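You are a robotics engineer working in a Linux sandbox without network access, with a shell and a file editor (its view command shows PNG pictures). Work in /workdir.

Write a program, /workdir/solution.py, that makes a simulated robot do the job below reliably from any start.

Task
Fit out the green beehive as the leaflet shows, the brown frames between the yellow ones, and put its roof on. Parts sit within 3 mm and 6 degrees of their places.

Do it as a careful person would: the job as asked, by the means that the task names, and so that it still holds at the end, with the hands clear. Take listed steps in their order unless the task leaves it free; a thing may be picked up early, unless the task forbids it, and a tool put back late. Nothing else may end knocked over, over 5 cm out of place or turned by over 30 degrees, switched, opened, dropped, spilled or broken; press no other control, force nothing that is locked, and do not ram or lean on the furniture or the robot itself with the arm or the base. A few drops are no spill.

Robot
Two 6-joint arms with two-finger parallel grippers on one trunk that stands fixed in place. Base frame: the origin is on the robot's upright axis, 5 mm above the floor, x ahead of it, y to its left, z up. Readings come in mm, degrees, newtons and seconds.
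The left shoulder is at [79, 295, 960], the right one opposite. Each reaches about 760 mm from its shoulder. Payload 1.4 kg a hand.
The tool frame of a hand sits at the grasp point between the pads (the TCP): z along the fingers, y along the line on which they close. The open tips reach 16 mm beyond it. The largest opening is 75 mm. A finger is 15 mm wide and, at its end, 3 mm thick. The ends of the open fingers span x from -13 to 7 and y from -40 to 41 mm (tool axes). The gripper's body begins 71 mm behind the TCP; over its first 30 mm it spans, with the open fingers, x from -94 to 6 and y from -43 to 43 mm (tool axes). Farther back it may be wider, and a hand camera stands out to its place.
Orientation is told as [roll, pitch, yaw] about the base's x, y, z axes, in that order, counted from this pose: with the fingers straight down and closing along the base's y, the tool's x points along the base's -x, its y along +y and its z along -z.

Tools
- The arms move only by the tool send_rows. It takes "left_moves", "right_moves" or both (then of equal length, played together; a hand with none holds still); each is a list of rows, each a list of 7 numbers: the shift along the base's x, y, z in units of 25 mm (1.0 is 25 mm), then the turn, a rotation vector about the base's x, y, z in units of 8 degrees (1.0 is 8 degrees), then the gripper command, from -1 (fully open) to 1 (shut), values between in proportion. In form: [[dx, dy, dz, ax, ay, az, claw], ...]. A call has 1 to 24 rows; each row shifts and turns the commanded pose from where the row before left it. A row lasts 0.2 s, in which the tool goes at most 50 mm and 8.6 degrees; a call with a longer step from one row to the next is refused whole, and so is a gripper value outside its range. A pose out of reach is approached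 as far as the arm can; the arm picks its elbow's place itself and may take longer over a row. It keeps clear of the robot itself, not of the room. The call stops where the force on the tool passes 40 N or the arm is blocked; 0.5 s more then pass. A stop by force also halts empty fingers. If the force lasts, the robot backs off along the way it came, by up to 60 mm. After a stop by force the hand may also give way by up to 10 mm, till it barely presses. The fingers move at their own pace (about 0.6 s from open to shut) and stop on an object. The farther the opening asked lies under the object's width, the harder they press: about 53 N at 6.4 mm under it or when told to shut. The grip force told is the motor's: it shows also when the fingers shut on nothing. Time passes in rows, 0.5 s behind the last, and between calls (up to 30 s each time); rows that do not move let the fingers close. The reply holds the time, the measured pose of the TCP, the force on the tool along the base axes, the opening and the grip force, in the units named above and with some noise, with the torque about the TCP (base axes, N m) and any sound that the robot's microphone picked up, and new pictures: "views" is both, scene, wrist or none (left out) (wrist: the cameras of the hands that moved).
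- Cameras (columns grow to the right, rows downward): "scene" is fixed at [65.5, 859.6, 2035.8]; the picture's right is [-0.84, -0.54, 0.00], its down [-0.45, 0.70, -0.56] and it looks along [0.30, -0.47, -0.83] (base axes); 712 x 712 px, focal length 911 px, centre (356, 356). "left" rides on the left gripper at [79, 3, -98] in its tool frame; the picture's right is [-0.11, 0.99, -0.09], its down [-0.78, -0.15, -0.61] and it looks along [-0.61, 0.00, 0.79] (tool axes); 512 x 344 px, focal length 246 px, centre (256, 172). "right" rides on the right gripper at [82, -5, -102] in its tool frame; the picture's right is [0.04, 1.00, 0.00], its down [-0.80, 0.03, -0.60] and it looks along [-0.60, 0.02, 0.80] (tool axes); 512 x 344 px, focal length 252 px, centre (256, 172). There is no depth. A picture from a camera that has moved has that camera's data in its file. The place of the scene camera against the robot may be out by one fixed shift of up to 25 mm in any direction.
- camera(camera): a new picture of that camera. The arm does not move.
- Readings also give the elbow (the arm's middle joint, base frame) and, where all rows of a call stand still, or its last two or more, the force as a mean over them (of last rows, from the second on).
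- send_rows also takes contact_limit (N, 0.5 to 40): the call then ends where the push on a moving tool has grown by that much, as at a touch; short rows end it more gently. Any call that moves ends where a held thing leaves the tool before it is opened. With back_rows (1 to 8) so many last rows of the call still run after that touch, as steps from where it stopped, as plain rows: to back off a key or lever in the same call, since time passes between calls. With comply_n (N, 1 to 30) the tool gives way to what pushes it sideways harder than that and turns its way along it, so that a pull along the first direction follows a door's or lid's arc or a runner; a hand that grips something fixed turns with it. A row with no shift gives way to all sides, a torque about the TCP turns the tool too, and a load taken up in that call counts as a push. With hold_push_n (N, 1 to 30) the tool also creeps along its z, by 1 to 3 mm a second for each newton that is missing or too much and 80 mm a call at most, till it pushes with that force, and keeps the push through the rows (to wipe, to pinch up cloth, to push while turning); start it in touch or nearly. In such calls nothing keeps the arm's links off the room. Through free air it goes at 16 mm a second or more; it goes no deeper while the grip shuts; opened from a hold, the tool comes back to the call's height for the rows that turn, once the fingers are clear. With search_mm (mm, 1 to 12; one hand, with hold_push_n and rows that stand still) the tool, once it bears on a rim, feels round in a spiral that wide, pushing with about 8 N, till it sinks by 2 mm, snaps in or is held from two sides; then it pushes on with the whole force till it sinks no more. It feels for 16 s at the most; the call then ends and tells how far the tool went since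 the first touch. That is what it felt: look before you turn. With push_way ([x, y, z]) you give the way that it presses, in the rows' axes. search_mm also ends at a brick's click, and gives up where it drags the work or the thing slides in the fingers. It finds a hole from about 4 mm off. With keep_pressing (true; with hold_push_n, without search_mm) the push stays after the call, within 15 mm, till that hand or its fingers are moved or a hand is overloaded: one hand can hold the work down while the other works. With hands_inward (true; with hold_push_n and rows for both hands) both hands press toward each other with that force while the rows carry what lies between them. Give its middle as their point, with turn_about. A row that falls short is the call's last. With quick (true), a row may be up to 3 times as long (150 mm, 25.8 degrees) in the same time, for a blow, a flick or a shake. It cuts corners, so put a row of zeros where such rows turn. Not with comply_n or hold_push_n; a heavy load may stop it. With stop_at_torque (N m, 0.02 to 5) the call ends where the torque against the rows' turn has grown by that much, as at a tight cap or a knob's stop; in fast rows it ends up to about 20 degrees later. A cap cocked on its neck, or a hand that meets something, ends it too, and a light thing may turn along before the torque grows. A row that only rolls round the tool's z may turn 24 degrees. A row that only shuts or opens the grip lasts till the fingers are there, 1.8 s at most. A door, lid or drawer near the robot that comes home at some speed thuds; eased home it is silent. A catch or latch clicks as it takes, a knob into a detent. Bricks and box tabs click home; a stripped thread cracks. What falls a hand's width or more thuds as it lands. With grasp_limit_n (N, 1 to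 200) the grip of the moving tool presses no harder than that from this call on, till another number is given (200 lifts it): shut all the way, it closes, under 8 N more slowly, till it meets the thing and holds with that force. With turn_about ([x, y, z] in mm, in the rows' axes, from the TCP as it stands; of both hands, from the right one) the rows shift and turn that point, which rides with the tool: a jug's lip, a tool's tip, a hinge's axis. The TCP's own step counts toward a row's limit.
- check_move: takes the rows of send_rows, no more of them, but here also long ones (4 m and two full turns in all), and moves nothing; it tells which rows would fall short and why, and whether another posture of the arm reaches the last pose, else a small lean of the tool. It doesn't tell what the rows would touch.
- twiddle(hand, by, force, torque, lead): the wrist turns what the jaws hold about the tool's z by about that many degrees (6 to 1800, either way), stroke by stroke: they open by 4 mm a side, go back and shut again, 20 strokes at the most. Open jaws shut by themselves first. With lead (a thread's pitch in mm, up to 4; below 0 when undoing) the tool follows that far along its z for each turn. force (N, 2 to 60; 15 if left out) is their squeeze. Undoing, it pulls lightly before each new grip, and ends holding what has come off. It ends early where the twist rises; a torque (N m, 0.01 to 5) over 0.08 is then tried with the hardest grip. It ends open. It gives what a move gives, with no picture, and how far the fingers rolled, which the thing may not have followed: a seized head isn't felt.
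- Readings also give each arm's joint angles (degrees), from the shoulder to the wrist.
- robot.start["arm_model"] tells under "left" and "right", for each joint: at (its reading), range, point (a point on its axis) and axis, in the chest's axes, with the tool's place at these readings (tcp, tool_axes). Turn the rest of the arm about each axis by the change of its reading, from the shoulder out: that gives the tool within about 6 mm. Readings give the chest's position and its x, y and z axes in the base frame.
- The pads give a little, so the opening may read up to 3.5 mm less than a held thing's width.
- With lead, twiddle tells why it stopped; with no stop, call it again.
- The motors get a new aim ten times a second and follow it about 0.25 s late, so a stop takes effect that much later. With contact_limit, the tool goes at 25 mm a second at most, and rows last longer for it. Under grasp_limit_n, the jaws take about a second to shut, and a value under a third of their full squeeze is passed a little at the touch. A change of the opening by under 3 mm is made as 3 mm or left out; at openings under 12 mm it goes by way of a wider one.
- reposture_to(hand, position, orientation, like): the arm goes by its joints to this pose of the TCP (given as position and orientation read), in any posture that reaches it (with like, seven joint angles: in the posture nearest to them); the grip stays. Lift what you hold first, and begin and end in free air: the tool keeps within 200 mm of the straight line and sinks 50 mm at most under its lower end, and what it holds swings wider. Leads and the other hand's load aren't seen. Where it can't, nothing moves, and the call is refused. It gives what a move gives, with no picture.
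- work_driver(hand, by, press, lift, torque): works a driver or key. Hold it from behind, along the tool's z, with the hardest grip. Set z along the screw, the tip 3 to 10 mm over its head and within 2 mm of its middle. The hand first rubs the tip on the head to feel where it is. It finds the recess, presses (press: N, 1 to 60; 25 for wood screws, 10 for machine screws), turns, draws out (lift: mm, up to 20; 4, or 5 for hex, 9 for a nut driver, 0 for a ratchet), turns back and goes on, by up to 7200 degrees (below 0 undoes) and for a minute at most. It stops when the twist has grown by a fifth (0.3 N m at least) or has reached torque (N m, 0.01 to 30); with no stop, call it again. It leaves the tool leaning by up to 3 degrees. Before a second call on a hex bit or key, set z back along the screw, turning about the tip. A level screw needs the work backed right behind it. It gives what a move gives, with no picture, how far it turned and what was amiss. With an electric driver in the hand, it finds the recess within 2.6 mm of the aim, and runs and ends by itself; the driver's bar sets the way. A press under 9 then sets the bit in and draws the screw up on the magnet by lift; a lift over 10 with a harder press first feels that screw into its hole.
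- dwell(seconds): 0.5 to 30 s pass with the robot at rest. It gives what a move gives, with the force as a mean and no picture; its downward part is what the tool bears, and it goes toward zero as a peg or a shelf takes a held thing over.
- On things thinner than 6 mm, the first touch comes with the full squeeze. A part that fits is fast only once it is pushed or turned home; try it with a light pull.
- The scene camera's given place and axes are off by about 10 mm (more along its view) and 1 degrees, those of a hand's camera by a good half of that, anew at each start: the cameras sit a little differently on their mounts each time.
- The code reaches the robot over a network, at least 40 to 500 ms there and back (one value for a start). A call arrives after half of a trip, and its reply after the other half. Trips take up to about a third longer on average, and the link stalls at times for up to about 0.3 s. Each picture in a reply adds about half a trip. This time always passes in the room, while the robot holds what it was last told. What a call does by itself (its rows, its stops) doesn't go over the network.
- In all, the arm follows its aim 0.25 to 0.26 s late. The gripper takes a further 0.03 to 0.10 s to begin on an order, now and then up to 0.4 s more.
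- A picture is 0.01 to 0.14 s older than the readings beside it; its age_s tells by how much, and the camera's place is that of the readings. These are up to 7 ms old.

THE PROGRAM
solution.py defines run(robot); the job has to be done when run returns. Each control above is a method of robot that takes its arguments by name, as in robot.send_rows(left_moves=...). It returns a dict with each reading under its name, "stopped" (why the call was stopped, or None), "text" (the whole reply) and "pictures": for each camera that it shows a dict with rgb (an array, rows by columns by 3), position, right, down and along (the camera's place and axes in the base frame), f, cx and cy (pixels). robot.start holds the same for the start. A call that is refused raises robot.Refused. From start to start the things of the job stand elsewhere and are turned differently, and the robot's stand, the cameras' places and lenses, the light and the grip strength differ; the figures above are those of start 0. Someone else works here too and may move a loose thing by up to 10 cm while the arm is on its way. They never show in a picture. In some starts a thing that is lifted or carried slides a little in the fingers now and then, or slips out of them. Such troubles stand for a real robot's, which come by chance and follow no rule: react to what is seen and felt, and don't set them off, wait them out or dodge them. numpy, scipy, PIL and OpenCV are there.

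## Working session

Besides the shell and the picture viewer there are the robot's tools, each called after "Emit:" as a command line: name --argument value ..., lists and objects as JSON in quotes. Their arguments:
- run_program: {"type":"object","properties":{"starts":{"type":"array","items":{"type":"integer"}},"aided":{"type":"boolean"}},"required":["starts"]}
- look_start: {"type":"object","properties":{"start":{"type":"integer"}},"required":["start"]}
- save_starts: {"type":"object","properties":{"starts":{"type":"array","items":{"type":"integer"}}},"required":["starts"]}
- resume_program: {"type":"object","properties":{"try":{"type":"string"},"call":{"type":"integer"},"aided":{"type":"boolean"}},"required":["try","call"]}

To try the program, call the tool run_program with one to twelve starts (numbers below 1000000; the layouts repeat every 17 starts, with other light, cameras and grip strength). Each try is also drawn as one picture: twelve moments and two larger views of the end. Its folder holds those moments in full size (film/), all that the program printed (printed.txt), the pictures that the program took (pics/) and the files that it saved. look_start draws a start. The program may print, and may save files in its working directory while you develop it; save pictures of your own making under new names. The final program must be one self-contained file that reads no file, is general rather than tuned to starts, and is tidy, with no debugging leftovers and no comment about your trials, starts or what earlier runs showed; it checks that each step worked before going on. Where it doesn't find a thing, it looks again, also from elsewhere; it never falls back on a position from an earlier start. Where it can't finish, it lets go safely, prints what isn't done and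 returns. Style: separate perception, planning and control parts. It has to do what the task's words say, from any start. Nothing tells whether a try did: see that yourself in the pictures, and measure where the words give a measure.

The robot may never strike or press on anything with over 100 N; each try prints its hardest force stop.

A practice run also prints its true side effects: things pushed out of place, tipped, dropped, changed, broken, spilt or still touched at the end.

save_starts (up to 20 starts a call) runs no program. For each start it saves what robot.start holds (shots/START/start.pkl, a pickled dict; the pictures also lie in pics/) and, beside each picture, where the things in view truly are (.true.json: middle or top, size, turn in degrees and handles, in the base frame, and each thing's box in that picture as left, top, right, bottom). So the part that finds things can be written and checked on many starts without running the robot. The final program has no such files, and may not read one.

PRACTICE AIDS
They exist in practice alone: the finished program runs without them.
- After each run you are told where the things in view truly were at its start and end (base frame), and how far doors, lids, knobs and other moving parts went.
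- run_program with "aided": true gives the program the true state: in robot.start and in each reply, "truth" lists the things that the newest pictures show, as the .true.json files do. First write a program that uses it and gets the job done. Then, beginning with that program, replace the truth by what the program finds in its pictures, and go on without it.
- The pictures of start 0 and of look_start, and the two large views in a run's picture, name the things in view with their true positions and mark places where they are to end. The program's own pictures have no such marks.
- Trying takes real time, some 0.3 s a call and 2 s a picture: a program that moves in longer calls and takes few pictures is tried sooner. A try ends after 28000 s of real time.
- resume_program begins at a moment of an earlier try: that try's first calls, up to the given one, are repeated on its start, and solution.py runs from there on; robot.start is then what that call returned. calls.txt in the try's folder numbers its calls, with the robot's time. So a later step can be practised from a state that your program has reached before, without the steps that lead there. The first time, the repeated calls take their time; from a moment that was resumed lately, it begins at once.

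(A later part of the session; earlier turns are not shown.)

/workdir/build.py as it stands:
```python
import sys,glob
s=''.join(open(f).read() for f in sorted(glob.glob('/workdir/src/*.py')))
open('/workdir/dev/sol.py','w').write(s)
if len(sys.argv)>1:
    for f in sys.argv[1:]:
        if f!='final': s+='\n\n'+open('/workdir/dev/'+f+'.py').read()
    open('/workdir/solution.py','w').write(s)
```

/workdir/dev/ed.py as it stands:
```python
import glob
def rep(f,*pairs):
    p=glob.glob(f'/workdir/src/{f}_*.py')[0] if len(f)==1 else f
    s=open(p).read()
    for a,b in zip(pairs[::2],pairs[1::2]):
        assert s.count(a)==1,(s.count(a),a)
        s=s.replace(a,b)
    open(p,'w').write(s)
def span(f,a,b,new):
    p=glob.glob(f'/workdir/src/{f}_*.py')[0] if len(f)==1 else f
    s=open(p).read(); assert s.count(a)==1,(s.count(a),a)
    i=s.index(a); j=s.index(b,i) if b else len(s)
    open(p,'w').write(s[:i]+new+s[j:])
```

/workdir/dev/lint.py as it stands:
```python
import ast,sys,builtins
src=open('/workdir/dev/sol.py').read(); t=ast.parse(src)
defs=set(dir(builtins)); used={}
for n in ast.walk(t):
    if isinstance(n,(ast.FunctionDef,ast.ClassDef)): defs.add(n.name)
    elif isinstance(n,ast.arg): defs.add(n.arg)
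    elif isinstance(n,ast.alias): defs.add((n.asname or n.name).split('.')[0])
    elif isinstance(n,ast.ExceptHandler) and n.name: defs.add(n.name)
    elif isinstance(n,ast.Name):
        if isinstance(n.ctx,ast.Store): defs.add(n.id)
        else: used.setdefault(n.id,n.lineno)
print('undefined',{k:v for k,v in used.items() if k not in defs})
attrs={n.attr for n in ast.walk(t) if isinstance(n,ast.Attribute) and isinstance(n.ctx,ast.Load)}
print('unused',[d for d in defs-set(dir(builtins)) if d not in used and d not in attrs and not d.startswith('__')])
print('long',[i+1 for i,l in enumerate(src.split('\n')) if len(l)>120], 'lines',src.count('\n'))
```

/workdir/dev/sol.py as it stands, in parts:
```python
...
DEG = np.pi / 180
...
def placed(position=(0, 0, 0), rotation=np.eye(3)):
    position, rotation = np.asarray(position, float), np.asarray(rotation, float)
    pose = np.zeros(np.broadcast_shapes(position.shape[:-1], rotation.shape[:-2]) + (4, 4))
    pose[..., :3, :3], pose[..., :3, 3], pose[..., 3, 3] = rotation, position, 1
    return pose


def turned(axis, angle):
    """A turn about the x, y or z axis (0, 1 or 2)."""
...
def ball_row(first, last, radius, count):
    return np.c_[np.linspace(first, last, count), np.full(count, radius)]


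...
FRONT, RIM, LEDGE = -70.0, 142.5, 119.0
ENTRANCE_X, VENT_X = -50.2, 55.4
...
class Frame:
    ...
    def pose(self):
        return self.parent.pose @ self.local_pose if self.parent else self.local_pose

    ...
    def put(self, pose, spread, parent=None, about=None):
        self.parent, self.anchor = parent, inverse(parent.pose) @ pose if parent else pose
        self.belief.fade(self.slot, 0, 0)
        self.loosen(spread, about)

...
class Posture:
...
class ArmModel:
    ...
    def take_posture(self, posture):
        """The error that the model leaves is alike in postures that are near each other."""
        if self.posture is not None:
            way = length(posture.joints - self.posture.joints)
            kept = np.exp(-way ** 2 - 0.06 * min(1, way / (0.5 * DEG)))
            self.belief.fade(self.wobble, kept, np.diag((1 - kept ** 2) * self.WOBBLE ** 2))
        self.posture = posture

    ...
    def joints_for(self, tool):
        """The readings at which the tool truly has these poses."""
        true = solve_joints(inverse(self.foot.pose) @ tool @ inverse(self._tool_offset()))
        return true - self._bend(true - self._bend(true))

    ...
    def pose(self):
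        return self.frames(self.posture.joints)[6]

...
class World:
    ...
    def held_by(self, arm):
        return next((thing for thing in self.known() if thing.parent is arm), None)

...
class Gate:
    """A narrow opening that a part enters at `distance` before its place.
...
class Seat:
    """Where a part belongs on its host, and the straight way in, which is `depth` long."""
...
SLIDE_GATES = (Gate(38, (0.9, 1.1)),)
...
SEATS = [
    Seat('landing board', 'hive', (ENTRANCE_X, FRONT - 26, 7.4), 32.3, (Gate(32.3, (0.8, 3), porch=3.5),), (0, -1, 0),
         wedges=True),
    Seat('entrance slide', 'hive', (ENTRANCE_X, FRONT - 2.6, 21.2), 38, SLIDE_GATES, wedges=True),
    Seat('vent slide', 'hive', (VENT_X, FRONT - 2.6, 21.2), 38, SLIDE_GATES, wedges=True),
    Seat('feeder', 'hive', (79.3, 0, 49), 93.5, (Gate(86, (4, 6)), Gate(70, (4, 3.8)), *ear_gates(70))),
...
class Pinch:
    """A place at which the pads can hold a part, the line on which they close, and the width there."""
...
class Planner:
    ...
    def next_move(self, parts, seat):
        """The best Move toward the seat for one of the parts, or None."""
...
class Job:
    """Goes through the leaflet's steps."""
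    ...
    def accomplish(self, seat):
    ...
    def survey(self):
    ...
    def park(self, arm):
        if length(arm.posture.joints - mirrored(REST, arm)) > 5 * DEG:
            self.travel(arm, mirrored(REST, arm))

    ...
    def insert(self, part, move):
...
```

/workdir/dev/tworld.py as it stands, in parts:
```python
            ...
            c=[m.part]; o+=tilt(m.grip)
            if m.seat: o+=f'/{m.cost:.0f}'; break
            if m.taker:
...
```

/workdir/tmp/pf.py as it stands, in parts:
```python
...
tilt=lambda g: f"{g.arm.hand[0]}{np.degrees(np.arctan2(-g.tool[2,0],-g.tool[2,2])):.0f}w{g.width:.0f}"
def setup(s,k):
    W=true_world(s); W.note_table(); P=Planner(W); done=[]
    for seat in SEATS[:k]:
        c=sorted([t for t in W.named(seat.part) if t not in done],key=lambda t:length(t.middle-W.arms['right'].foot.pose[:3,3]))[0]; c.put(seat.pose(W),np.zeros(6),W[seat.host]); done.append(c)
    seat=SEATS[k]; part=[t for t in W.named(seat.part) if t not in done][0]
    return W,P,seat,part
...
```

View /workdir/tmp/a.png

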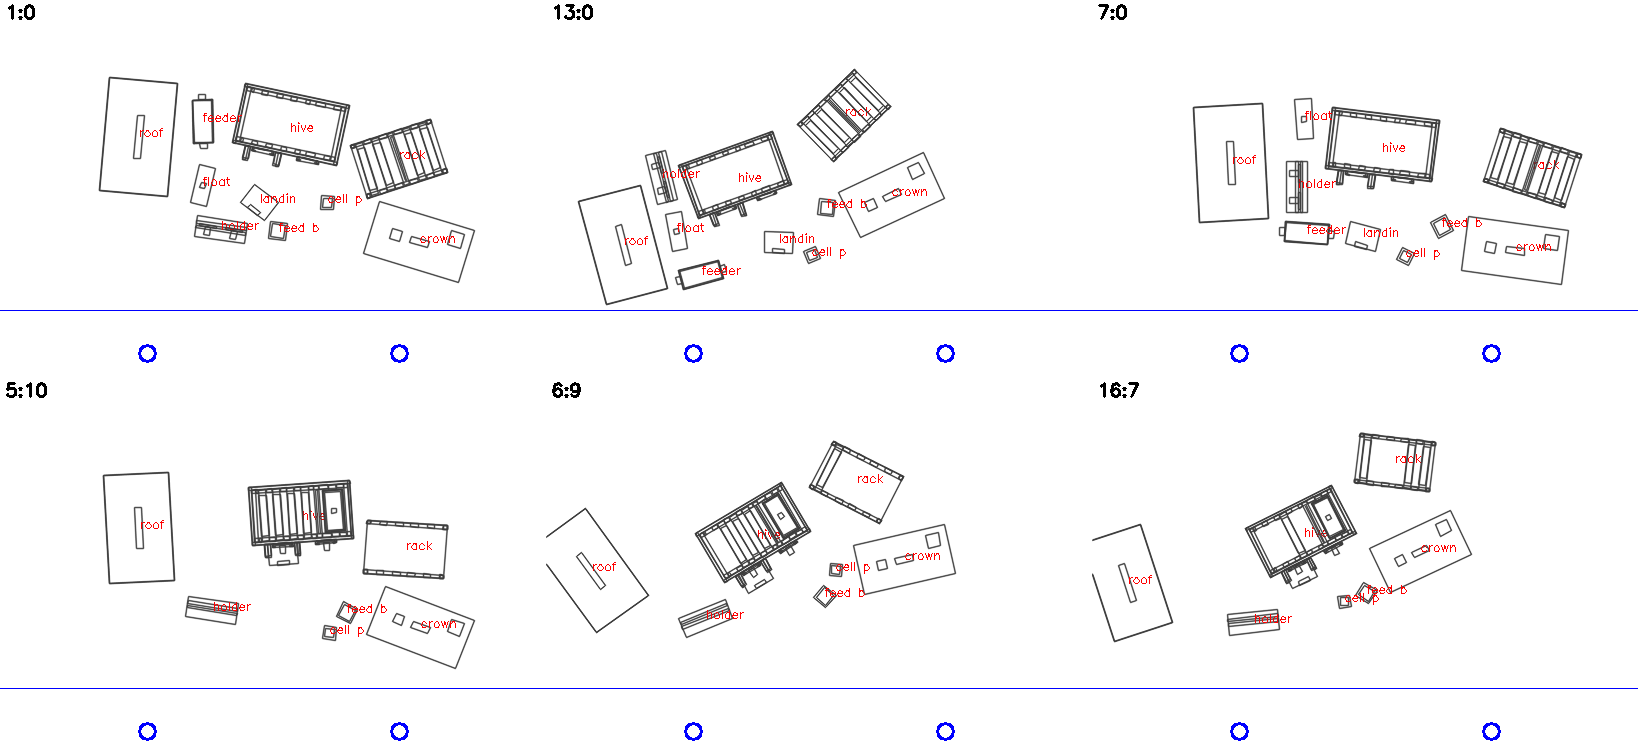

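```bash
cd /workdir/dev; python - <<'E'
from ed import rep, span
rep('a', "[ball_row((-82, y, -79), (-6, y, -79), 14, 4) for y in (-33, 0, 33)]", "[ball_row((-85, y, -80), (-3, y, -80), 12, 5) for y in (-32, -11, 11, 32)]")
rep('e', '''    """Where a part belongs on its host, and the straight way in, which is `depth` long."""''',
'''    """Where a part belongs on its host, and the straight way in, which is `depth` long.

    A part that runs in guides may wedge there. It leans from the wall within its play, to give the hand room.
    """''', "    wedges: bool = False", "    guided: bool = False",
"return host.pose @ placed(np.multiply(self.place, host.scale))", "return host.pose @ placed(np.multiply(self.place, host.scale)) @ turned(0, 2 * DEG * self.guided)")
span('e', "    Seat('landing board'", "    Seat('feeder'", '''    Seat('landing board', 'hive', (ENTRANCE_X, FRONT - 26, 7.4), 32.3, (Gate(32.3, (0.8, 3), porch=2.7),), (0, -1, 0),
         guided=True),
    Seat('entrance slide', 'hive', (ENTRANCE_X, FRONT - 2.4, 21.2), 38, SLIDE_GATES, guided=True),
    Seat('vent slide', 'hive', (VENT_X, FRONT - 2.4, 21.2), 38, SLIDE_GATES, guided=True),
''')
rep('e', "Pinch((0, -21.2, 16), Y, 9.6, 1)", "Pinch((0, -21.2, 16), Y, 9.6)")
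rep('g', "self.seat.wedges or", "self.seat.guided or", "if self.seat.wedges else", "if self.seat.guided else", "(0, -1.5)))", "(0, -2)))")
E
cd ..; python build.py; cat > tmp/p0.py <<'E'
import sys; sys.path.insert(0,'/workdir/tmp')
from pf import *
k=int(sys.argv[1])
for s in eval(sys.argv[2]):
    W,P,seat,part=setup(s,k); o=''; t0=time.time()
    for _ in range(4):
        m=P.next_move([part],seat)
        if m is None: o+='XXX'; break
        o+=tilt(m.grip)
        if m.seat: o+=f'/{m.cost:.0f}'; break
        if m.taker:
            o+=' H '; a=m.taker.arm; a.take_posture(Posture(a.joints_for(m.pose@m.taker.tool),m.taker.width-1)); m.part.put(m.pose,np.zeros(6),a)
        else: o+=' T '; m.part.put(m.pose,np.zeros(6))
    print(s,o,f'{time.time()-t0:.0f}s',end=' | ',flush=True)
E
python tmp/p0.py 0 "range(17)"
```

```text
0 l-0w10/0 0s | 1 l4w10/0 0s | 2 r-0w10/0 0s | 3 l-0w10/0 0s | 4 r12w10/0 0s | 5 r-0w9/0 0s | 6 l-0w9/0 0s | 7 l-0w10/0 0s | 8 l4w10/0 0s | 9 r-0w10/0 0s | 10 l-0w10/0 0s | 11 r4w10/0 0s | 12 l-0w10/0 0s | 13 l-0w9/0 0s | 14 r-0w9/0 0s | 15 l-0w9/1 0s | 16 l-0w9/1 0s | 
```

```bash
cd /workdir; cat > dev/exp.py <<'E'
import os
_S = int(os.getcwd().rsplit('start', 1)[1])
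_PLAN = {3: range(3), 9: range(3), 11: range(3), 13: range(3), 4: range(3), 2: range(3, 10), 14: range(3, 10), 15: range(5, 8), 0: range(3, 9),
         1: range(10, 14), 7: range(10, 14), 12: range(10, 14)}
SIM_LIMIT = 900
def _exp_run(self):
    self.survey()
    for k in _PLAN.get(_S % 17, range(14)):
        if not self.accomplish(SEATS[k]) and any(self.world.held_by(a) for a in self.hands): return
    for arm in self.hands:
        with suppress(Setback): self.park(arm)
Job.run = _exp_run; Job.ATTEMPTS = 3
E
python build.py log tr exp; python dev/lint.py
```

```text
undefined {}
unused ['args', 'look_from_afar', '_']
long [] lines 2409
```

Emit:
run_program --starts '[3,9,11,13,4,2,14,15,0,1,7,12]' --aided true

```text
start 3: the program ran to its end; ended at 370 s after 212 calls; force stops 0; side effects: none; picture: runs/013_start3/film.png
truly, at the start (base frame, mm): hive box middle [561.0, 63.0, 803.0], turned -90.0 degrees; honey frame middle [558.0, -193.0, 805.0], turned 81.0 degrees; brood frame middle [552.0, -231.0, 805.0], turned 81.0 degrees; brood frame middle [534.0, -346.0, 805.0], turned -99.0 degrees; honey frame middle [540.0, -308.0, 805.0], turned -99.0 degrees; queen excluder middle [546.0, -269.0, 799.0], turned 81.0 degrees; syrup feeder middle [419.0, 237.0, 773.0], turned 137.0 degrees; cork float middle [304.0, 218.0, 769.0], turned -167.0 degrees; crown board middle [371.0, -301.0, 744.0], turned -87.0 degrees; cell plug middle [321.0, -6.0, 743.0], turned -85.0 degrees; feed bung middle [383.0, 23.0, 743.0], turned -98.0 degrees; hive roof middle [431.0, 419.0, 762.0], turned 5.0 degrees; entrance slide middle [525.0, 301.0, 767.0], turned -20.0 degrees; vent slide middle [591.0, 304.0, 767.0], turned -179.0 degrees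; landing board middle [314.0, 86.0, 742.0], turned -98.0 degrees; frame rest middle [546.0, -269.0, 790.0], turned -99.0 degrees
truly, at the end (base frame, mm): hive box middle [561.0, 63.0, 803.0], turned -90.0 degrees; honey frame middle [558.0, -193.0, 805.0], turned 81.0 degrees; brood frame middle [552.0, -231.0, 805.0], turned 81.0 degrees; brood frame middle [534.0, -346.0, 805.0], turned -99.0 degrees; honey frame middle [540.0, -308.0, 805.0], turned -99.0 degrees; queen excluder middle [546.0, -269.0, 799.0], turned 81.0 degrees; syrup feeder middle [419.0, 237.0, 773.0], turned 137.0 degrees; cork float middle [304.0, 218.0, 769.0], turned -167.0 degrees; crown board middle [371.0, -301.0, 744.0], turned -87.0 degrees; cell plug middle [321.0, -6.0, 743.0], turned -85.0 degrees; feed bung middle [383.0, 23.0, 743.0], turned -98.0 degrees; hive roof middle [431.0, 419.0, 762.0], turned 5.0 degrees; entrance slide middle [492.0, 114.0, 783.0], turned -90.0 degrees; vent slide middle [493.0, 6.0, 783.0], turned -90.0 degrees; landing board middle [479.0, 113.0, 750.0], turned -90.0 degrees; frame rest middle [546.0, -269.0, 790.0], turned -99.0 degrees
calls 213 cpu 56 rss 235

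start 9: the program ran to its end; ended at 303 s after 164 calls; force stops 0; side effects: none; picture: runs/013_start9/film.png
truly, at the start (base frame, mm): hive box middle [550.0, -103.0, 824.0], turned -98.0 degrees; honey frame middle [498.0, -335.0, 826.0], turned 76.0 degrees; brood frame middle [508.0, -296.0, 826.0], turned 76.0 degrees; brood frame middle [469.0, -452.0, 826.0], turned 76.0 degrees; honey frame middle [479.0, -413.0, 826.0], turned 76.0 degrees; queen excluder middle [488.0, -374.0, 820.0], turned -105.0 degrees; syrup feeder middle [609.0, 170.0, 793.0], turned -102.0 degrees; cork float middle [329.0, 158.0, 789.0], turned 171.0 degrees; crown board middle [293.0, -385.0, 763.0], turned -101.0 degrees; cell plug middle [271.0, -201.0, 762.0], turned -110.0 degrees; feed bung middle [337.0, -74.0, 762.0], turned -128.0 degrees; hive roof middle [500.0, 346.0, 782.0], turned -22.0 degrees; entrance slide middle [470.0, 178.0, 787.0], turned -1.0 degrees; vent slide middle [414.0, 179.0, 787.0], turned -1.0 degrees; landing board middle [317.0, 31.0, 761.0], turned -136.0 degrees; frame rest middle [488.0, -374.0, 811.0], turned -104.0 degrees
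truly, at the end (base frame, mm): hive box middle [550.0, -103.0, 824.0], turned -98.0 degrees; honey frame middle [498.0, -335.0, 826.0], turned 76.0 degrees; brood frame middle [508.0, -296.0, 826.0], turned 76.0 degrees; brood frame middle [469.0, -452.0, 826.0], turned 76.0 degrees; honey frame middle [479.0, -413.0, 826.0], turned 76.0 degrees; queen excluder middle [488.0, -374.0, 820.0], turned -105.0 degrees; syrup feeder middle [609.0, 170.0, 793.0], turned -102.0 degrees; cork float middle [329.0, 158.0, 789.0], turned 171.0 degrees; crown board middle [293.0, -385.0, 763.0], turned -101.0 degrees; cell plug middle [271.0, -201.0, 762.0], turned -110.0 degrees; feed bung middle [337.0, -74.0, 762.0], turned -128.0 degrees; hive roof middle [500.0, 346.0, 782.0], turned -22.0 degrees; entrance slide middle [487.0, -42.0, 804.0], turned -98.0 degrees; vent slide middle [472.0, -152.0, 804.0], turned -98.0 degrees; landing board middle [473.0, -39.0, 769.0], turned -98.0 degrees; frame rest middle [488.0, -374.0, 811.0], turned -104.0 degrees
calls 165 cpu 48 rss 235

start 11: the program ran to its end; ended at 424 s after 209 calls; force stops 0; side effects: none; picture: runs/013_start11/film.png
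truly, at the start (base frame, mm): hive box middle [570.0, -90.0, 816.0], turned -94.0 degrees; honey frame middle [530.0, -384.0, 818.0], turned -123.0 degrees; brood frame middle [552.0, -350.0, 818.0], turned 57.0 degrees; brood frame middle [486.0, -451.0, 818.0], turned 57.0 degrees; honey frame middle [464.0, -485.0, 818.0], turned 57.0 degrees; queen excluder middle [508.0, -418.0, 812.0], turned 57.0 degrees; syrup feeder middle [689.0, 107.0, 785.0], turned -111.0 degrees; cork float middle [367.0, 93.0, 781.0], turned -21.0 degrees; crown board middle [305.0, -343.0, 755.0], turned -106.0 degrees; cell plug middle [356.0, -154.0, 754.0], turned -99.0 degrees; feed bung middle [336.0, -74.0, 754.0], turned -97.0 degrees; hive roof middle [623.0, 298.0, 774.0], turned -27.0 degrees; entrance slide middle [452.0, 174.0, 778.0], turned 146.0 degrees; vent slide middle [500.0, 142.0, 778.0], turned 146.0 degrees; landing board middle [415.0, -5.0, 752.0], turned -98.0 degrees; frame rest middle [508.0, -418.0, 803.0], turned -123.0 degrees
truly, at the end (base frame, mm): hive box middle [570.0, -90.0, 816.0], turned -94.0 degrees; honey frame middle [530.0, -384.0, 818.0], turned -123.0 degrees; brood frame middle [552.0, -350.0, 818.0], turned 57.0 degrees; brood frame middle [486.0, -451.0, 818.0], turned 57.0 degrees; honey frame middle [464.0, -485.0, 818.0], turned 57.0 degrees; queen excluder middle [508.0, -418.0, 812.0], turned 57.0 degrees; syrup feeder middle [689.0, 107.0, 785.0], turned -111.0 degrees; cork float middle [367.0, 93.0, 781.0], turned -21.0 degrees; crown board middle [305.0, -343.0, 755.0], turned -106.0 degrees; cell plug middle [356.0, -154.0, 754.0], turned -99.0 degrees; feed bung middle [336.0, -74.0, 754.0], turned -97.0 degrees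; hive roof middle [623.0, 298.0, 774.0], turned -27.0 degrees; entrance slide middle [503.0, -32.0, 796.0], turned -94.0 degrees; vent slide middle [495.0, -142.0, 796.0], turned -94.0 degrees; landing board middle [489.0, -30.0, 761.0], turned -95.0 degrees; frame rest middle [508.0, -418.0, 803.0], turned -123.0 degrees
calls 210 cpu 53 rss 234

start 13: the program ran to its end; ended at 370 s after 192 calls; force stops 0; side effects: none; picture: runs/013_start13/film.png
truly, at the start (base frame, mm): hive box middle [470.0, 195.0, 805.0], turned -70.0 degrees; honey frame middle [601.0, -32.0, 807.0], turned 134.0 degrees; brood frame middle [575.0, -6.0, 807.0], turned 134.0 degrees; brood frame middle [652.0, -86.0, 807.0], turned 134.0 degrees; honey frame middle [677.0, -113.0, 807.0], turned 134.0 degrees; queen excluder middle [626.0, -59.0, 801.0], turned 134.0 degrees; syrup feeder middle [247.0, 282.0, 776.0], turned 15.0 degrees; cork float middle [350.0, 340.0, 773.0], turned -80.0 degrees; crown board middle [436.0, -172.0, 748.0], turned -65.0 degrees; cell plug middle [294.0, 18.0, 748.0], turned -68.0 degrees; feed bung middle [407.0, -17.0, 748.0], turned -95.0 degrees; hive roof middle [318.0, 467.0, 766.0], turned 15.0 degrees; entrance slide middle [448.0, 374.0, 771.0], turned -166.0 degrees; vent slide middle [506.0, 388.0, 771.0], turned -166.0 degrees; landing board middle [324.0, 97.0, 746.0], turned -91.0 degrees; slide holder middle [478.0, 376.0, 750.0], turned -166.0 degrees
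truly, at the end (base frame, mm): hive box middle [470.0, 195.0, 805.0], turned -69.0 degrees; honey frame middle [601.0, -32.0, 807.0], turned 134.0 degrees; brood frame middle [575.0, -6.0, 807.0], turned 134.0 degrees; brood frame middle [652.0, -86.0, 807.0], turned 134.0 degrees; honey frame middle [677.0, -113.0, 807.0], turned 134.0 degrees; queen excluder middle [626.0, -59.0, 801.0], turned 134.0 degrees; syrup feeder middle [247.0, 282.0, 776.0], turned 15.0 degrees; cork float middle [350.0, 340.0, 773.0], turned -80.0 degrees; crown board middle [436.0, -172.0, 748.0], turned -65.0 degrees; cell plug middle [294.0, 18.0, 748.0], turned -68.0 degrees; feed bung middle [407.0, -17.0, 748.0], turned -95.0 degrees; hive roof middle [318.0, 467.0, 766.0], turned 15.0 degrees; entrance slide middle [448.0, 374.0, 771.0], turned -166.0 degrees; vent slide middle [506.0, 388.0, 771.0], turned -167.0 degrees; landing board middle [380.0, 212.0, 754.0], turned -70.0 degrees; slide holder middle [478.0, 376.0, 750.0], turned -166.0 degrees
Setback: the entrance slide is not where it was.
Setback: the entrance slide is not where it was.
Setback: the entrance slide is not where it was.
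Setback: the vent slide is not where it was.
Setback: the vent slide is not where it was.
Setback: the vent slide is not where it was.
calls 193 cpu 70 rss 235

start 4: the program ran to its end; ended at 466 s after 274 calls; force stops 0; side effects: none; picture: runs/013_start4/film.png
truly, at the start (base frame, mm): hive box middle [547.0, -77.0, 807.0], turned -69.0 degrees; honey frame middle [466.0, -385.0, 809.0], turned -117.0 degrees; brood frame middle [519.0, -281.0, 809.0], turned -117.0 degrees; brood frame middle [501.0, -316.0, 809.0], turned -117.0 degrees; honey frame middle [449.0, -419.0, 809.0], turned -117.0 degrees; queen excluder middle [484.0, -350.0, 803.0], turned 63.0 degrees; syrup feeder middle [603.0, 197.0, 777.0], turned -119.0 degrees; cork float middle [465.0, 191.0, 773.0], turned -83.0 degrees; crown board middle [302.0, -307.0, 748.0], turned -98.0 degrees; cell plug middle [386.0, -9.0, 747.0], turned -115.0 degrees; feed bung middle [307.0, -59.0, 747.0], turned -85.0 degrees; hive roof middle [568.0, 373.0, 766.0], turned -9.0 degrees; entrance slide middle [345.0, 189.0, 771.0], turned -106.0 degrees; vent slide middle [361.0, 243.0, 771.0], turned -106.0 degrees; landing board middle [412.0, 94.0, 746.0], turned -111.0 degrees; slide holder middle [359.0, 214.0, 749.0], turned -106.0 degrees
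truly, at the end (base frame, mm): hive box middle [546.0, -77.0, 807.0], turned -69.0 degrees; honey frame middle [466.0, -385.0, 809.0], turned -117.0 degrees; brood frame middle [519.0, -281.0, 809.0], turned -117.0 degrees; brood frame middle [501.0, -316.0, 809.0], turned -117.0 degrees; honey frame middle [449.0, -419.0, 809.0], turned -117.0 degrees; queen excluder middle [484.0, -350.0, 803.0], turned 63.0 degrees; syrup feeder middle [603.0, 197.0, 777.0], turned -119.0 degrees; cork float middle [465.0, 191.0, 773.0], turned -83.0 degrees; crown board middle [302.0, -307.0, 748.0], turned -98.0 degrees; cell plug middle [386.0, -9.0, 747.0], turned -115.0 degrees; feed bung middle [307.0, -59.0, 747.0], turned -85.0 degrees; hive roof middle [568.0, 373.0, 766.0], turned -9.0 degrees; entrance slide middle [465.0, -55.0, 787.0], turned -69.0 degrees; vent slide middle [503.0, -154.0, 787.0], turned -69.0 degrees; landing board middle [451.0, -59.0, 754.0], turned -70.0 degrees; frame rest middle [484.0, -350.0, 794.0], turned -117.0 degrees
calls 275 cpu 73 rss 237

start 2: the program ran to its end; ended at 707 s after 589 calls; force stops 0; side effects: none; picture: runs/013_start2/film.png
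truly, at the start (base frame, mm): hive box middle [528.0, -132.0, 810.0], turned -101.0 degrees; honey frame middle [475.0, -373.0, 812.0], turned 80.0 degrees; brood frame middle [483.0, -332.0, 812.0], turned 80.0 degrees; brood frame middle [454.0, -494.0, 812.0], turned 80.0 degrees; honey frame middle [461.0, -453.0, 812.0], turned 80.0 degrees; queen excluder middle [468.0, -413.0, 806.0], turned 80.0 degrees; syrup feeder middle [384.0, 155.0, 779.0], turned 156.0 degrees; cork float middle [473.0, 120.0, 774.0], turned -98.0 degrees; crown board middle [291.0, -411.0, 747.0], turned -95.0 degrees; cell plug middle [326.0, -230.0, 747.0], turned -131.0 degrees; feed bung middle [366.0, -142.0, 747.0], turned -109.0 degrees; hive roof middle [627.0, 247.0, 767.0], turned -14.0 degrees; entrance slide middle [659.0, 52.0, 771.0], turned -36.0 degrees; vent slide middle [606.0, 90.0, 771.0], turned -36.0 degrees; landing board middle [331.0, -25.0, 745.0], turned -101.0 degrees; frame rest middle [468.0, -413.0, 796.0], turned -100.0 degrees
truly, at the end (base frame, mm): hive box middle [528.0, -132.0, 810.0], turned -100.0 degrees; honey frame middle [475.0, -373.0, 812.0], turned 80.0 degrees; brood frame middle [548.0, -112.0, 820.0], turned 80.0 degrees; brood frame middle [454.0, -494.0, 812.0], turned 80.0 degrees; honey frame middle [461.0, -453.0, 812.0], turned 80.0 degrees; queen excluder middle [537.0, -178.0, 814.0], turned 79.0 degrees; syrup feeder middle [529.0, -219.0, 832.0], turned 80.0 degrees; cork float middle [528.0, -218.0, 832.0], turned -101.0 degrees; crown board middle [291.0, -411.0, 747.0], turned -95.0 degrees; cell plug middle [326.0, -230.0, 747.0], turned -131.0 degrees; feed bung middle [366.0, -142.0, 747.0], turned -109.0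 degrees; hive roof middle [627.0, 247.0, 767.0], turned -14.0 degrees; entrance slide middle [659.0, 52.0, 771.0], turned -36.0 degrees; vent slide middle [606.0, 90.0, 771.0], turned -36.0 degrees; landing board middle [331.0, -25.0, 745.0], turned -101.0 degrees; slide holder middle [636.0, 76.0, 746.0], turned -36.0 degrees
Setback: the feeder does not sit right.
Setback: the brood frame does not go in.
Setback: the brood frame catches on something.
Setback: the right arm was stopped: stopped in row 8 (right hand): the held thing left the tool; the commanded pose is now the measured one.
calls 590 cpu 87 rss 251

start 14: the program ran to its end; ended at 900 s after 564 calls; force stops 0; side effects: hive excluder is still touched; picture: runs/013_start14/film.png
truly, at the start (base frame, mm): hive box middle [539.0, -72.0, 812.0], turned -85.0 degrees; honey frame middle [499.0, -342.0, 814.0], turned 79.0 degrees; brood frame middle [492.0, -379.0, 814.0], turned 79.0 degrees; brood frame middle [471.0, -489.0, 814.0], turned -101.0 degrees; honey frame middle [478.0, -452.0, 814.0], turned -101.0 degrees; queen excluder middle [485.0, -415.0, 808.0], turned 79.0 degrees; syrup feeder middle [617.0, 106.0, 783.0], turned -87.0 degrees; cork float middle [501.0, 201.0, 779.0], turned -122.0 degrees; crown board middle [294.0, -402.0, 755.0], turned -100.0 degrees; cell plug middle [280.0, -176.0, 754.0], turned -85.0 degrees; feed bung middle [327.0, -124.0, 754.0], turned -118.0 degrees; hive roof middle [634.0, 286.0, 772.0], turned -28.0 degrees; entrance slide middle [368.0, 93.0, 777.0], turned -102.0 degrees; vent slide middle [381.0, 154.0, 777.0], turned -102.0 degrees; landing board middle [337.0, -37.0, 753.0], turned -100.0 degrees; frame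 rest middle [485.0, -415.0, 799.0], turned -101.0 degrees
truly, at the end (base frame, mm): hive box middle [540.0, -72.0, 812.0], turned -85.0 degrees; honey frame middle [499.0, -342.0, 814.0], turned 79.0 degrees; brood frame middle [492.0, -379.0, 814.0], turned 79.0 degrees; brood frame middle [471.0, -489.0, 814.0], turned -101.0 degrees; honey frame middle [478.0, -452.0, 814.0], turned -101.0 degrees; queen excluder middle [557.0, -111.0, 844.0], turned 95.0 degrees; syrup feeder middle [561.0, -148.0, 831.0], turned 95.0 degrees; cork float middle [560.0, -147.0, 831.0], turned 95.0 degrees; crown board middle [294.0, -402.0, 755.0], turned -100.0 degrees; cell plug middle [280.0, -176.0, 754.0], turned -85.0 degrees; feed bung middle [327.0, -124.0, 754.0], turned -118.0 degrees; hive roof middle [634.0, 286.0, 772.0], turned -28.0 degrees; entrance slide middle [368.0, 93.0, 777.0], turned -102.0 degrees; vent slide middle [381.0, 154.0, 777.0], turned -102.0 degrees; landing board middle [337.0, -37.0, 753.0], turned -100.0 degrees; slide holder middle [380.0, 122.0, 756.0], turned -102.0 degrees
Setback: the feeder does not go in.
Setback: the excluder does not go in.
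line 1965, in _send
    reply = self.robot.send_rows(**{self.name + '_moves': rows[some].tolist()})
  File "solution.py", line 2426, in call
    if r.get('time', 0) > SIM_LIMIT: raise SystemError('sim limit')
                                     ^^^^^^^^^^^^^^^^^^^^^^^^^^^^^^
SystemError: sim limit

calls 565 cpu 93 rss 508

start 15: the program ran to its end; ended at 677 s after 387 calls; force stops 0; side effects: hive brood1 is still touched; picture: runs/013_start15/film.png
truly, at the start (base frame, mm): hive box middle [521.0, -52.0, 797.0], turned -143.0 degrees; honey frame middle [472.0, -329.0, 798.0], turned 80.0 degrees; brood frame middle [454.0, -434.0, 798.0], turned 80.0 degrees; brood frame middle [478.0, -294.0, 798.0], turned 80.0 degrees; honey frame middle [460.0, -399.0, 798.0], turned 80.0 degrees; queen excluder middle [466.0, -364.0, 793.0], turned 80.0 degrees; syrup feeder middle [694.0, 21.0, 769.0], turned -141.0 degrees; cork float middle [593.0, 129.0, 766.0], turned -105.0 degrees; crown board middle [269.0, -345.0, 742.0], turned -152.0 degrees; cell plug middle [304.0, -177.0, 742.0], turned -106.0 degrees; feed bung middle [335.0, -70.0, 742.0], turned -133.0 degrees; hive roof middle [719.0, 221.0, 759.0], turned -34.0 degrees; entrance slide middle [477.0, 186.0, 764.0], turned -125.0 degrees; vent slide middle [442.0, 135.0, 764.0], turned -125.0 degrees; landing board middle [378.0, 20.0, 741.0], turned -124.0 degrees; frame rest middle [466.0, -364.0, 785.0], turned -100.0 degrees
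truly, at the end (base frame, mm): hive box middle [520.0, -51.0, 797.0], turned -142.0 degrees; honey frame middle [472.0, -329.0, 798.0], turned 80.0 degrees; brood frame middle [546.0, -51.0, 805.0], turned -142.0 degrees; brood frame middle [560.0, -23.0, 907.0], turned -142.0 degrees; honey frame middle [460.0, -399.0, 798.0], turned 80.0 degrees; queen excluder middle [500.0, -85.0, 799.0], turned -142.0 degrees; syrup feeder middle [694.0, 21.0, 769.0], turned -141.0 degrees; cork float middle [593.0, 129.0, 766.0], turned -105.0 degrees; crown board middle [269.0, -345.0, 742.0], turned -152.0 degrees; cell plug middle [304.0, -177.0, 742.0], turned -106.0 degrees; feed bung middle [335.0, -70.0, 742.0], turned -133.0 degrees; hive roof middle [719.0, 221.0, 759.0], turned -34.0 degrees; entrance slide middle [477.0, 186.0, 764.0], turned -125.0 degrees; landing board middle [378.0, 20.0, 741.0], turned -124.0 degrees; slide holder middle [464.0, 158.0, 745.0], turned -125.0 degrees; frame rest middle [466.0, -364.0, 785.0], turned -100.0 degrees
Setback: the brood frame catches on something.
Setback: the brood frame catches on something.
Setback: the brood frame catches on something.
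Setback: the brood frame catches on something.
calls 388 cpu 73 rss 239

start 0: the program ran to its end; ended at 902 s after 697 calls; force stops 0; side effects: none; picture: runs/013_start0/film.png
truly, at the start (base frame, mm): hive box middle [517.0, 131.0, 809.0], turned -81.0 degrees; honey frame middle [744.0, -174.0, 810.0], turned -49.0 degrees; brood frame middle [667.0, -84.0, 810.0], turned 131.0 degrees; brood frame middle [693.0, -114.0, 810.0], turned -49.0 degrees; honey frame middle [770.0, -204.0, 810.0], turned -49.0 degrees; queen excluder middle [719.0, -144.0, 805.0], turned 131.0 degrees; syrup feeder middle [315.0, 261.0, 778.0], turned -166.0 degrees; cork float middle [387.0, 362.0, 774.0], turned -70.0 degrees; crown board middle [502.0, -210.0, 748.0], turned -85.0 degrees; cell plug middle [358.0, 66.0, 748.0], turned -65.0 degrees; feed bung middle [371.0, 12.0, 748.0], turned -106.0 degrees; hive roof middle [384.0, 508.0, 767.0], turned 0.0 degrees; entrance slide middle [567.0, 350.0, 772.0], turned -8.0 degrees; vent slide middle [511.0, 360.0, 772.0], turned 152.0 degrees; landing board middle [340.0, 141.0, 746.0], turned -91.0 degrees; slide holder middle [538.0, 360.0, 750.0], turned -8.0 degrees
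truly, at the end (base frame, mm): hive box middle [513.0, 130.0, 809.0], turned -81.0 degrees; honey frame middle [744.0, -174.0, 810.0], turned -49.0 degrees; brood frame middle [667.0, -84.0, 810.0], turned 131.0 degrees; brood frame middle [526.0, 155.0, 818.0], turned 99.0 degrees; honey frame middle [770.0, -204.0, 810.0], turned -49.0 degrees; queen excluder middle [536.0, 92.0, 812.0], turned -81.0 degrees; syrup feeder middle [543.0, 51.0, 829.0], turned -81.0 degrees; crown board middle [502.0, -210.0, 748.0], turned -85.0 degrees; cell plug middle [358.0, 66.0, 748.0], turned -65.0 degrees; hive roof middle [384.0, 508.0, 767.0], turned 0.0 degrees; entrance slide middle [567.0, 350.0, 772.0], turned -8.0 degrees; vent slide middle [511.0, 360.0, 772.0], turned 152.0 degrees; landing board middle [340.0, 141.0, 746.0], turned -91.0 degrees; slide holder middle [538.0, 360.0, 750.0], turned -8.0 degrees; leaflet middle [740.0, 519.0, 876.0], turned -87.0 degrees
Setback: the excluder does not go in.
Setback: the excluder does not sit right.
Setback: the brood frame catches on something.
Setback: the brood frame does not go in.
line 1965, in _send
    reply = self.robot.send_rows(**{self.name + '_moves': rows[some].tolist()})
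  File "solution.py", line 2426, in call
    if r.get('time', 0) > SIM_LIMIT: raise SystemError('sim limit')
                                     ^^^^^^^^^^^^^^^^^^^^^^^^^^^^^^
SystemError: sim limit

calls 698 cpu 91 rss 259

start 1: the program ran to its end; ended at 552 s after 361 calls; force stops 0; side effects: hive roof is still touched; picture: runs/013_start1/film.png
truly, at the start (base frame, mm): hive box middle [589.0, -38.0, 813.0], turned -102.0 degrees; honey frame middle [535.0, -336.0, 814.0], turned 108.0 degrees; brood frame middle [499.0, -223.0, 814.0], turned -73.0 degrees; brood frame middle [511.0, -261.0, 814.0], turned 108.0 degrees; honey frame middle [547.0, -373.0, 814.0], turned 108.0 degrees; queen excluder middle [523.0, -298.0, 808.0], turned 108.0 degrees; syrup feeder middle [612.0, 168.0, 782.0], turned -88.0 degrees; cork float middle [459.0, 168.0, 778.0], turned -104.0 degrees; crown board middle [325.0, -347.0, 752.0], turned -107.0 degrees; cell plug middle [418.0, -129.0, 752.0], turned -93.0 degrees; feed bung middle [351.0, -11.0, 752.0], turned -99.0 degrees; hive roof middle [575.0, 321.0, 771.0], turned -5.0 degrees; entrance slide middle [344.0, 95.0, 775.0], turned -99.0 degrees; vent slide middle [353.0, 157.0, 775.0], turned -99.0 degrees; landing board middle [419.0, 33.0, 750.0], turned -128.0 degrees; frame rest middle [523.0, -298.0, 799.0], turned -72.0 degrees
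truly, at the end (base frame, mm): hive box middle [589.0, -38.0, 813.0], turned -101.0 degrees; honey frame middle [535.0, -336.0, 814.0], turned 108.0 degrees; brood frame middle [499.0, -223.0, 814.0], turned -73.0 degrees; brood frame middle [511.0, -261.0, 814.0], turned 108.0 degrees; honey frame middle [547.0, -373.0, 814.0], turned 108.0 degrees; queen excluder middle [523.0, -298.0, 808.0], turned 108.0 degrees; syrup feeder middle [612.0, 168.0, 782.0], turned -88.0 degrees; cork float middle [459.0, 168.0, 778.0], turned -104.0 degrees; crown board middle [605.0, -42.0, 892.0], turned -102.0 degrees; hive roof middle [604.0, -42.0, 960.0], turned -101.0 degrees; entrance slide middle [344.0, 95.0, 775.0], turned -99.0 degrees; vent slide middle [353.0, 157.0, 775.0], turned -99.0 degrees; landing board middle [419.0, 33.0, 750.0], turned -128.0 degrees; frame rest middle [523.0, -298.0, 799.0], turned -72.0 degrees; slide holder middle [354.0, 125.0, 752.0], turned -99.0 degrees; leaflet middle [890.0, 207.0, 871.0], turned -108.0 degrees
Setback: the hive is not where it was.
Setback: the roof does not go home.
Setback: the roof catches on something.
Setback: the roof catches on something.
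calls 362 cpu 83 rss 415

start 7: the program ran to its end; ended at 468 s after 348 calls; force stops 0; side effects: hive crown is still touched; picture: runs/013_start7/film.png
truly, at the start (base frame, mm): hive box middle [540.0, -38.0, 815.0], turned -97.0 degrees; honey frame middle [524.0, -325.0, 816.0], turned 72.0 degrees; brood frame middle [512.0, -361.0, 816.0], turned 72.0 degrees; brood frame middle [489.0, -434.0, 816.0], turned 72.0 degrees; honey frame middle [478.0, -470.0, 816.0], turned 72.0 degrees; queen excluder middle [501.0, -398.0, 811.0], turned 72.0 degrees; syrup feeder middle [340.0, 121.0, 785.0], turned 162.0 degrees; cork float middle [617.0, 146.0, 781.0], turned 94.0 degrees; crown board middle [304.0, -356.0, 756.0], turned -98.0 degrees; cell plug middle [316.0, -2.0, 756.0], turned -86.0 degrees; feed bung middle [292.0, -150.0, 756.0], turned -94.0 degrees; hive roof middle [513.0, 320.0, 774.0], turned 3.0 degrees; entrance slide middle [426.0, 168.0, 779.0], turned -180.0 degrees; vent slide middle [486.0, 168.0, 779.0], turned -180.0 degrees; landing board middle [390.0, 28.0, 754.0], turned -111.0 degrees; frame rest middle [501.0, -398.0, 802.0], turned -108.0 degrees
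truly, at the end (base frame, mm): hive box middle [539.0, -38.0, 815.0], turned -97.0 degrees; honey frame middle [524.0, -325.0, 816.0], turned 72.0 degrees; brood frame middle [512.0, -361.0, 816.0], turned 72.0 degrees; brood frame middle [489.0, -434.0, 816.0], turned 72.0 degrees; honey frame middle [478.0, -470.0, 816.0], turned 72.0 degrees; queen excluder middle [501.0, -398.0, 811.0], turned 72.0 degrees; syrup feeder middle [340.0, 121.0, 785.0], turned 162.0 degrees; cork float middle [617.0, 146.0, 781.0], turned 94.0 degrees; crown board middle [550.0, -41.0, 914.0], turned -98.0 degrees; cell plug middle [316.0, -2.0, 756.0], turned -86.0 degrees; feed bung middle [292.0, -150.0, 756.0], turned -94.0 degrees; hive roof middle [513.0, 320.0, 774.0], turned 3.0 degrees; entrance slide middle [426.0, 168.0, 779.0], turned -180.0 degrees; vent slide middle [486.0, 168.0, 779.0], turned -180.0 degrees; landing board middle [390.0, 28.0, 754.0], turned -111.0 degrees; slide holder middle [456.0, 162.0, 757.0], turned -180.0 degrees
Setback: the crown board catches on something.
Setback: the crown board does not go in.
Setback: the crown board does not go in.
calls 349 cpu 70 rss 235

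start 12: the program ran to its end; ended at 585 s after 356 calls; force stops 0; side effects: hive crown is still touched; picture: runs/013_start12/film.png
truly, at the start (base frame, mm): hive box middle [522.0, 79.0, 816.0], turned -73.0 degrees; honey frame middle [593.0, -148.0, 817.0], turned 111.0 degrees; brood frame middle [607.0, -185.0, 817.0], turned 111.0 degrees; brood frame middle [650.0, -296.0, 817.0], turned -69.0 degrees; honey frame middle [635.0, -259.0, 817.0], turned -69.0 degrees; queen excluder middle [621.0, -222.0, 811.0], turned 111.0 degrees; syrup feeder middle [384.0, 273.0, 785.0], turned 72.0 degrees; cork float middle [535.0, 312.0, 781.0], turned 81.0 degrees; crown board middle [412.0, -230.0, 754.0], turned -77.0 degrees; cell plug middle [306.0, 15.0, 754.0], turned -87.0 degrees; feed bung middle [312.0, -90.0, 754.0], turned -116.0 degrees; hive roof middle [432.0, 514.0, 773.0], turned 17.0 degrees; entrance slide middle [284.0, 216.0, 778.0], turned -79.0 degrees; vent slide middle [273.0, 278.0, 778.0], turned -79.0 degrees; landing board middle [329.0, 104.0, 752.0], turned -85.0 degrees; slide holder middle [284.0, 248.0, 755.0], turned -79.0 degrees
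truly, at the end (base frame, mm): hive box middle [522.0, 79.0, 816.0], turned -73.0 degrees; honey frame middle [593.0, -148.0, 817.0], turned 111.0 degrees; brood frame middle [607.0, -185.0, 817.0], turned 111.0 degrees; brood frame middle [650.0, -296.0, 817.0], turned -69.0 degrees; honey frame middle [635.0, -259.0, 817.0], turned -69.0 degrees; queen excluder middle [621.0, -222.0, 811.0], turned 111.0 degrees; syrup feeder middle [384.0, 273.0, 785.0], turned 72.0 degrees; crown board middle [546.0, 82.0, 931.0], turned -73.0 degrees; cell plug middle [306.0, 15.0, 754.0], turned -87.0 degrees; feed bung middle [312.0, -90.0, 754.0], turned -116.0 degrees; hive roof middle [432.0, 514.0, 773.0], turned 17.0 degrees; entrance slide middle [284.0, 216.0, 778.0], turned -79.0 degrees; vent slide middle [273.0, 278.0, 778.0], turned -79.0 degrees; landing board middle [329.0, 104.0, 752.0], turned -85.0 degrees; frame rest middle [621.0, -222.0, 802.0], turned -69.0 degrees; slide holder middle [284.0, 248.0, 755.0], turned -79.0 degrees
Setback: the crown board does not go in.
Setback: the crown board does not go in.
Setback: the crown board does not go in.
calls 357 cpu 50 rss 235
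```

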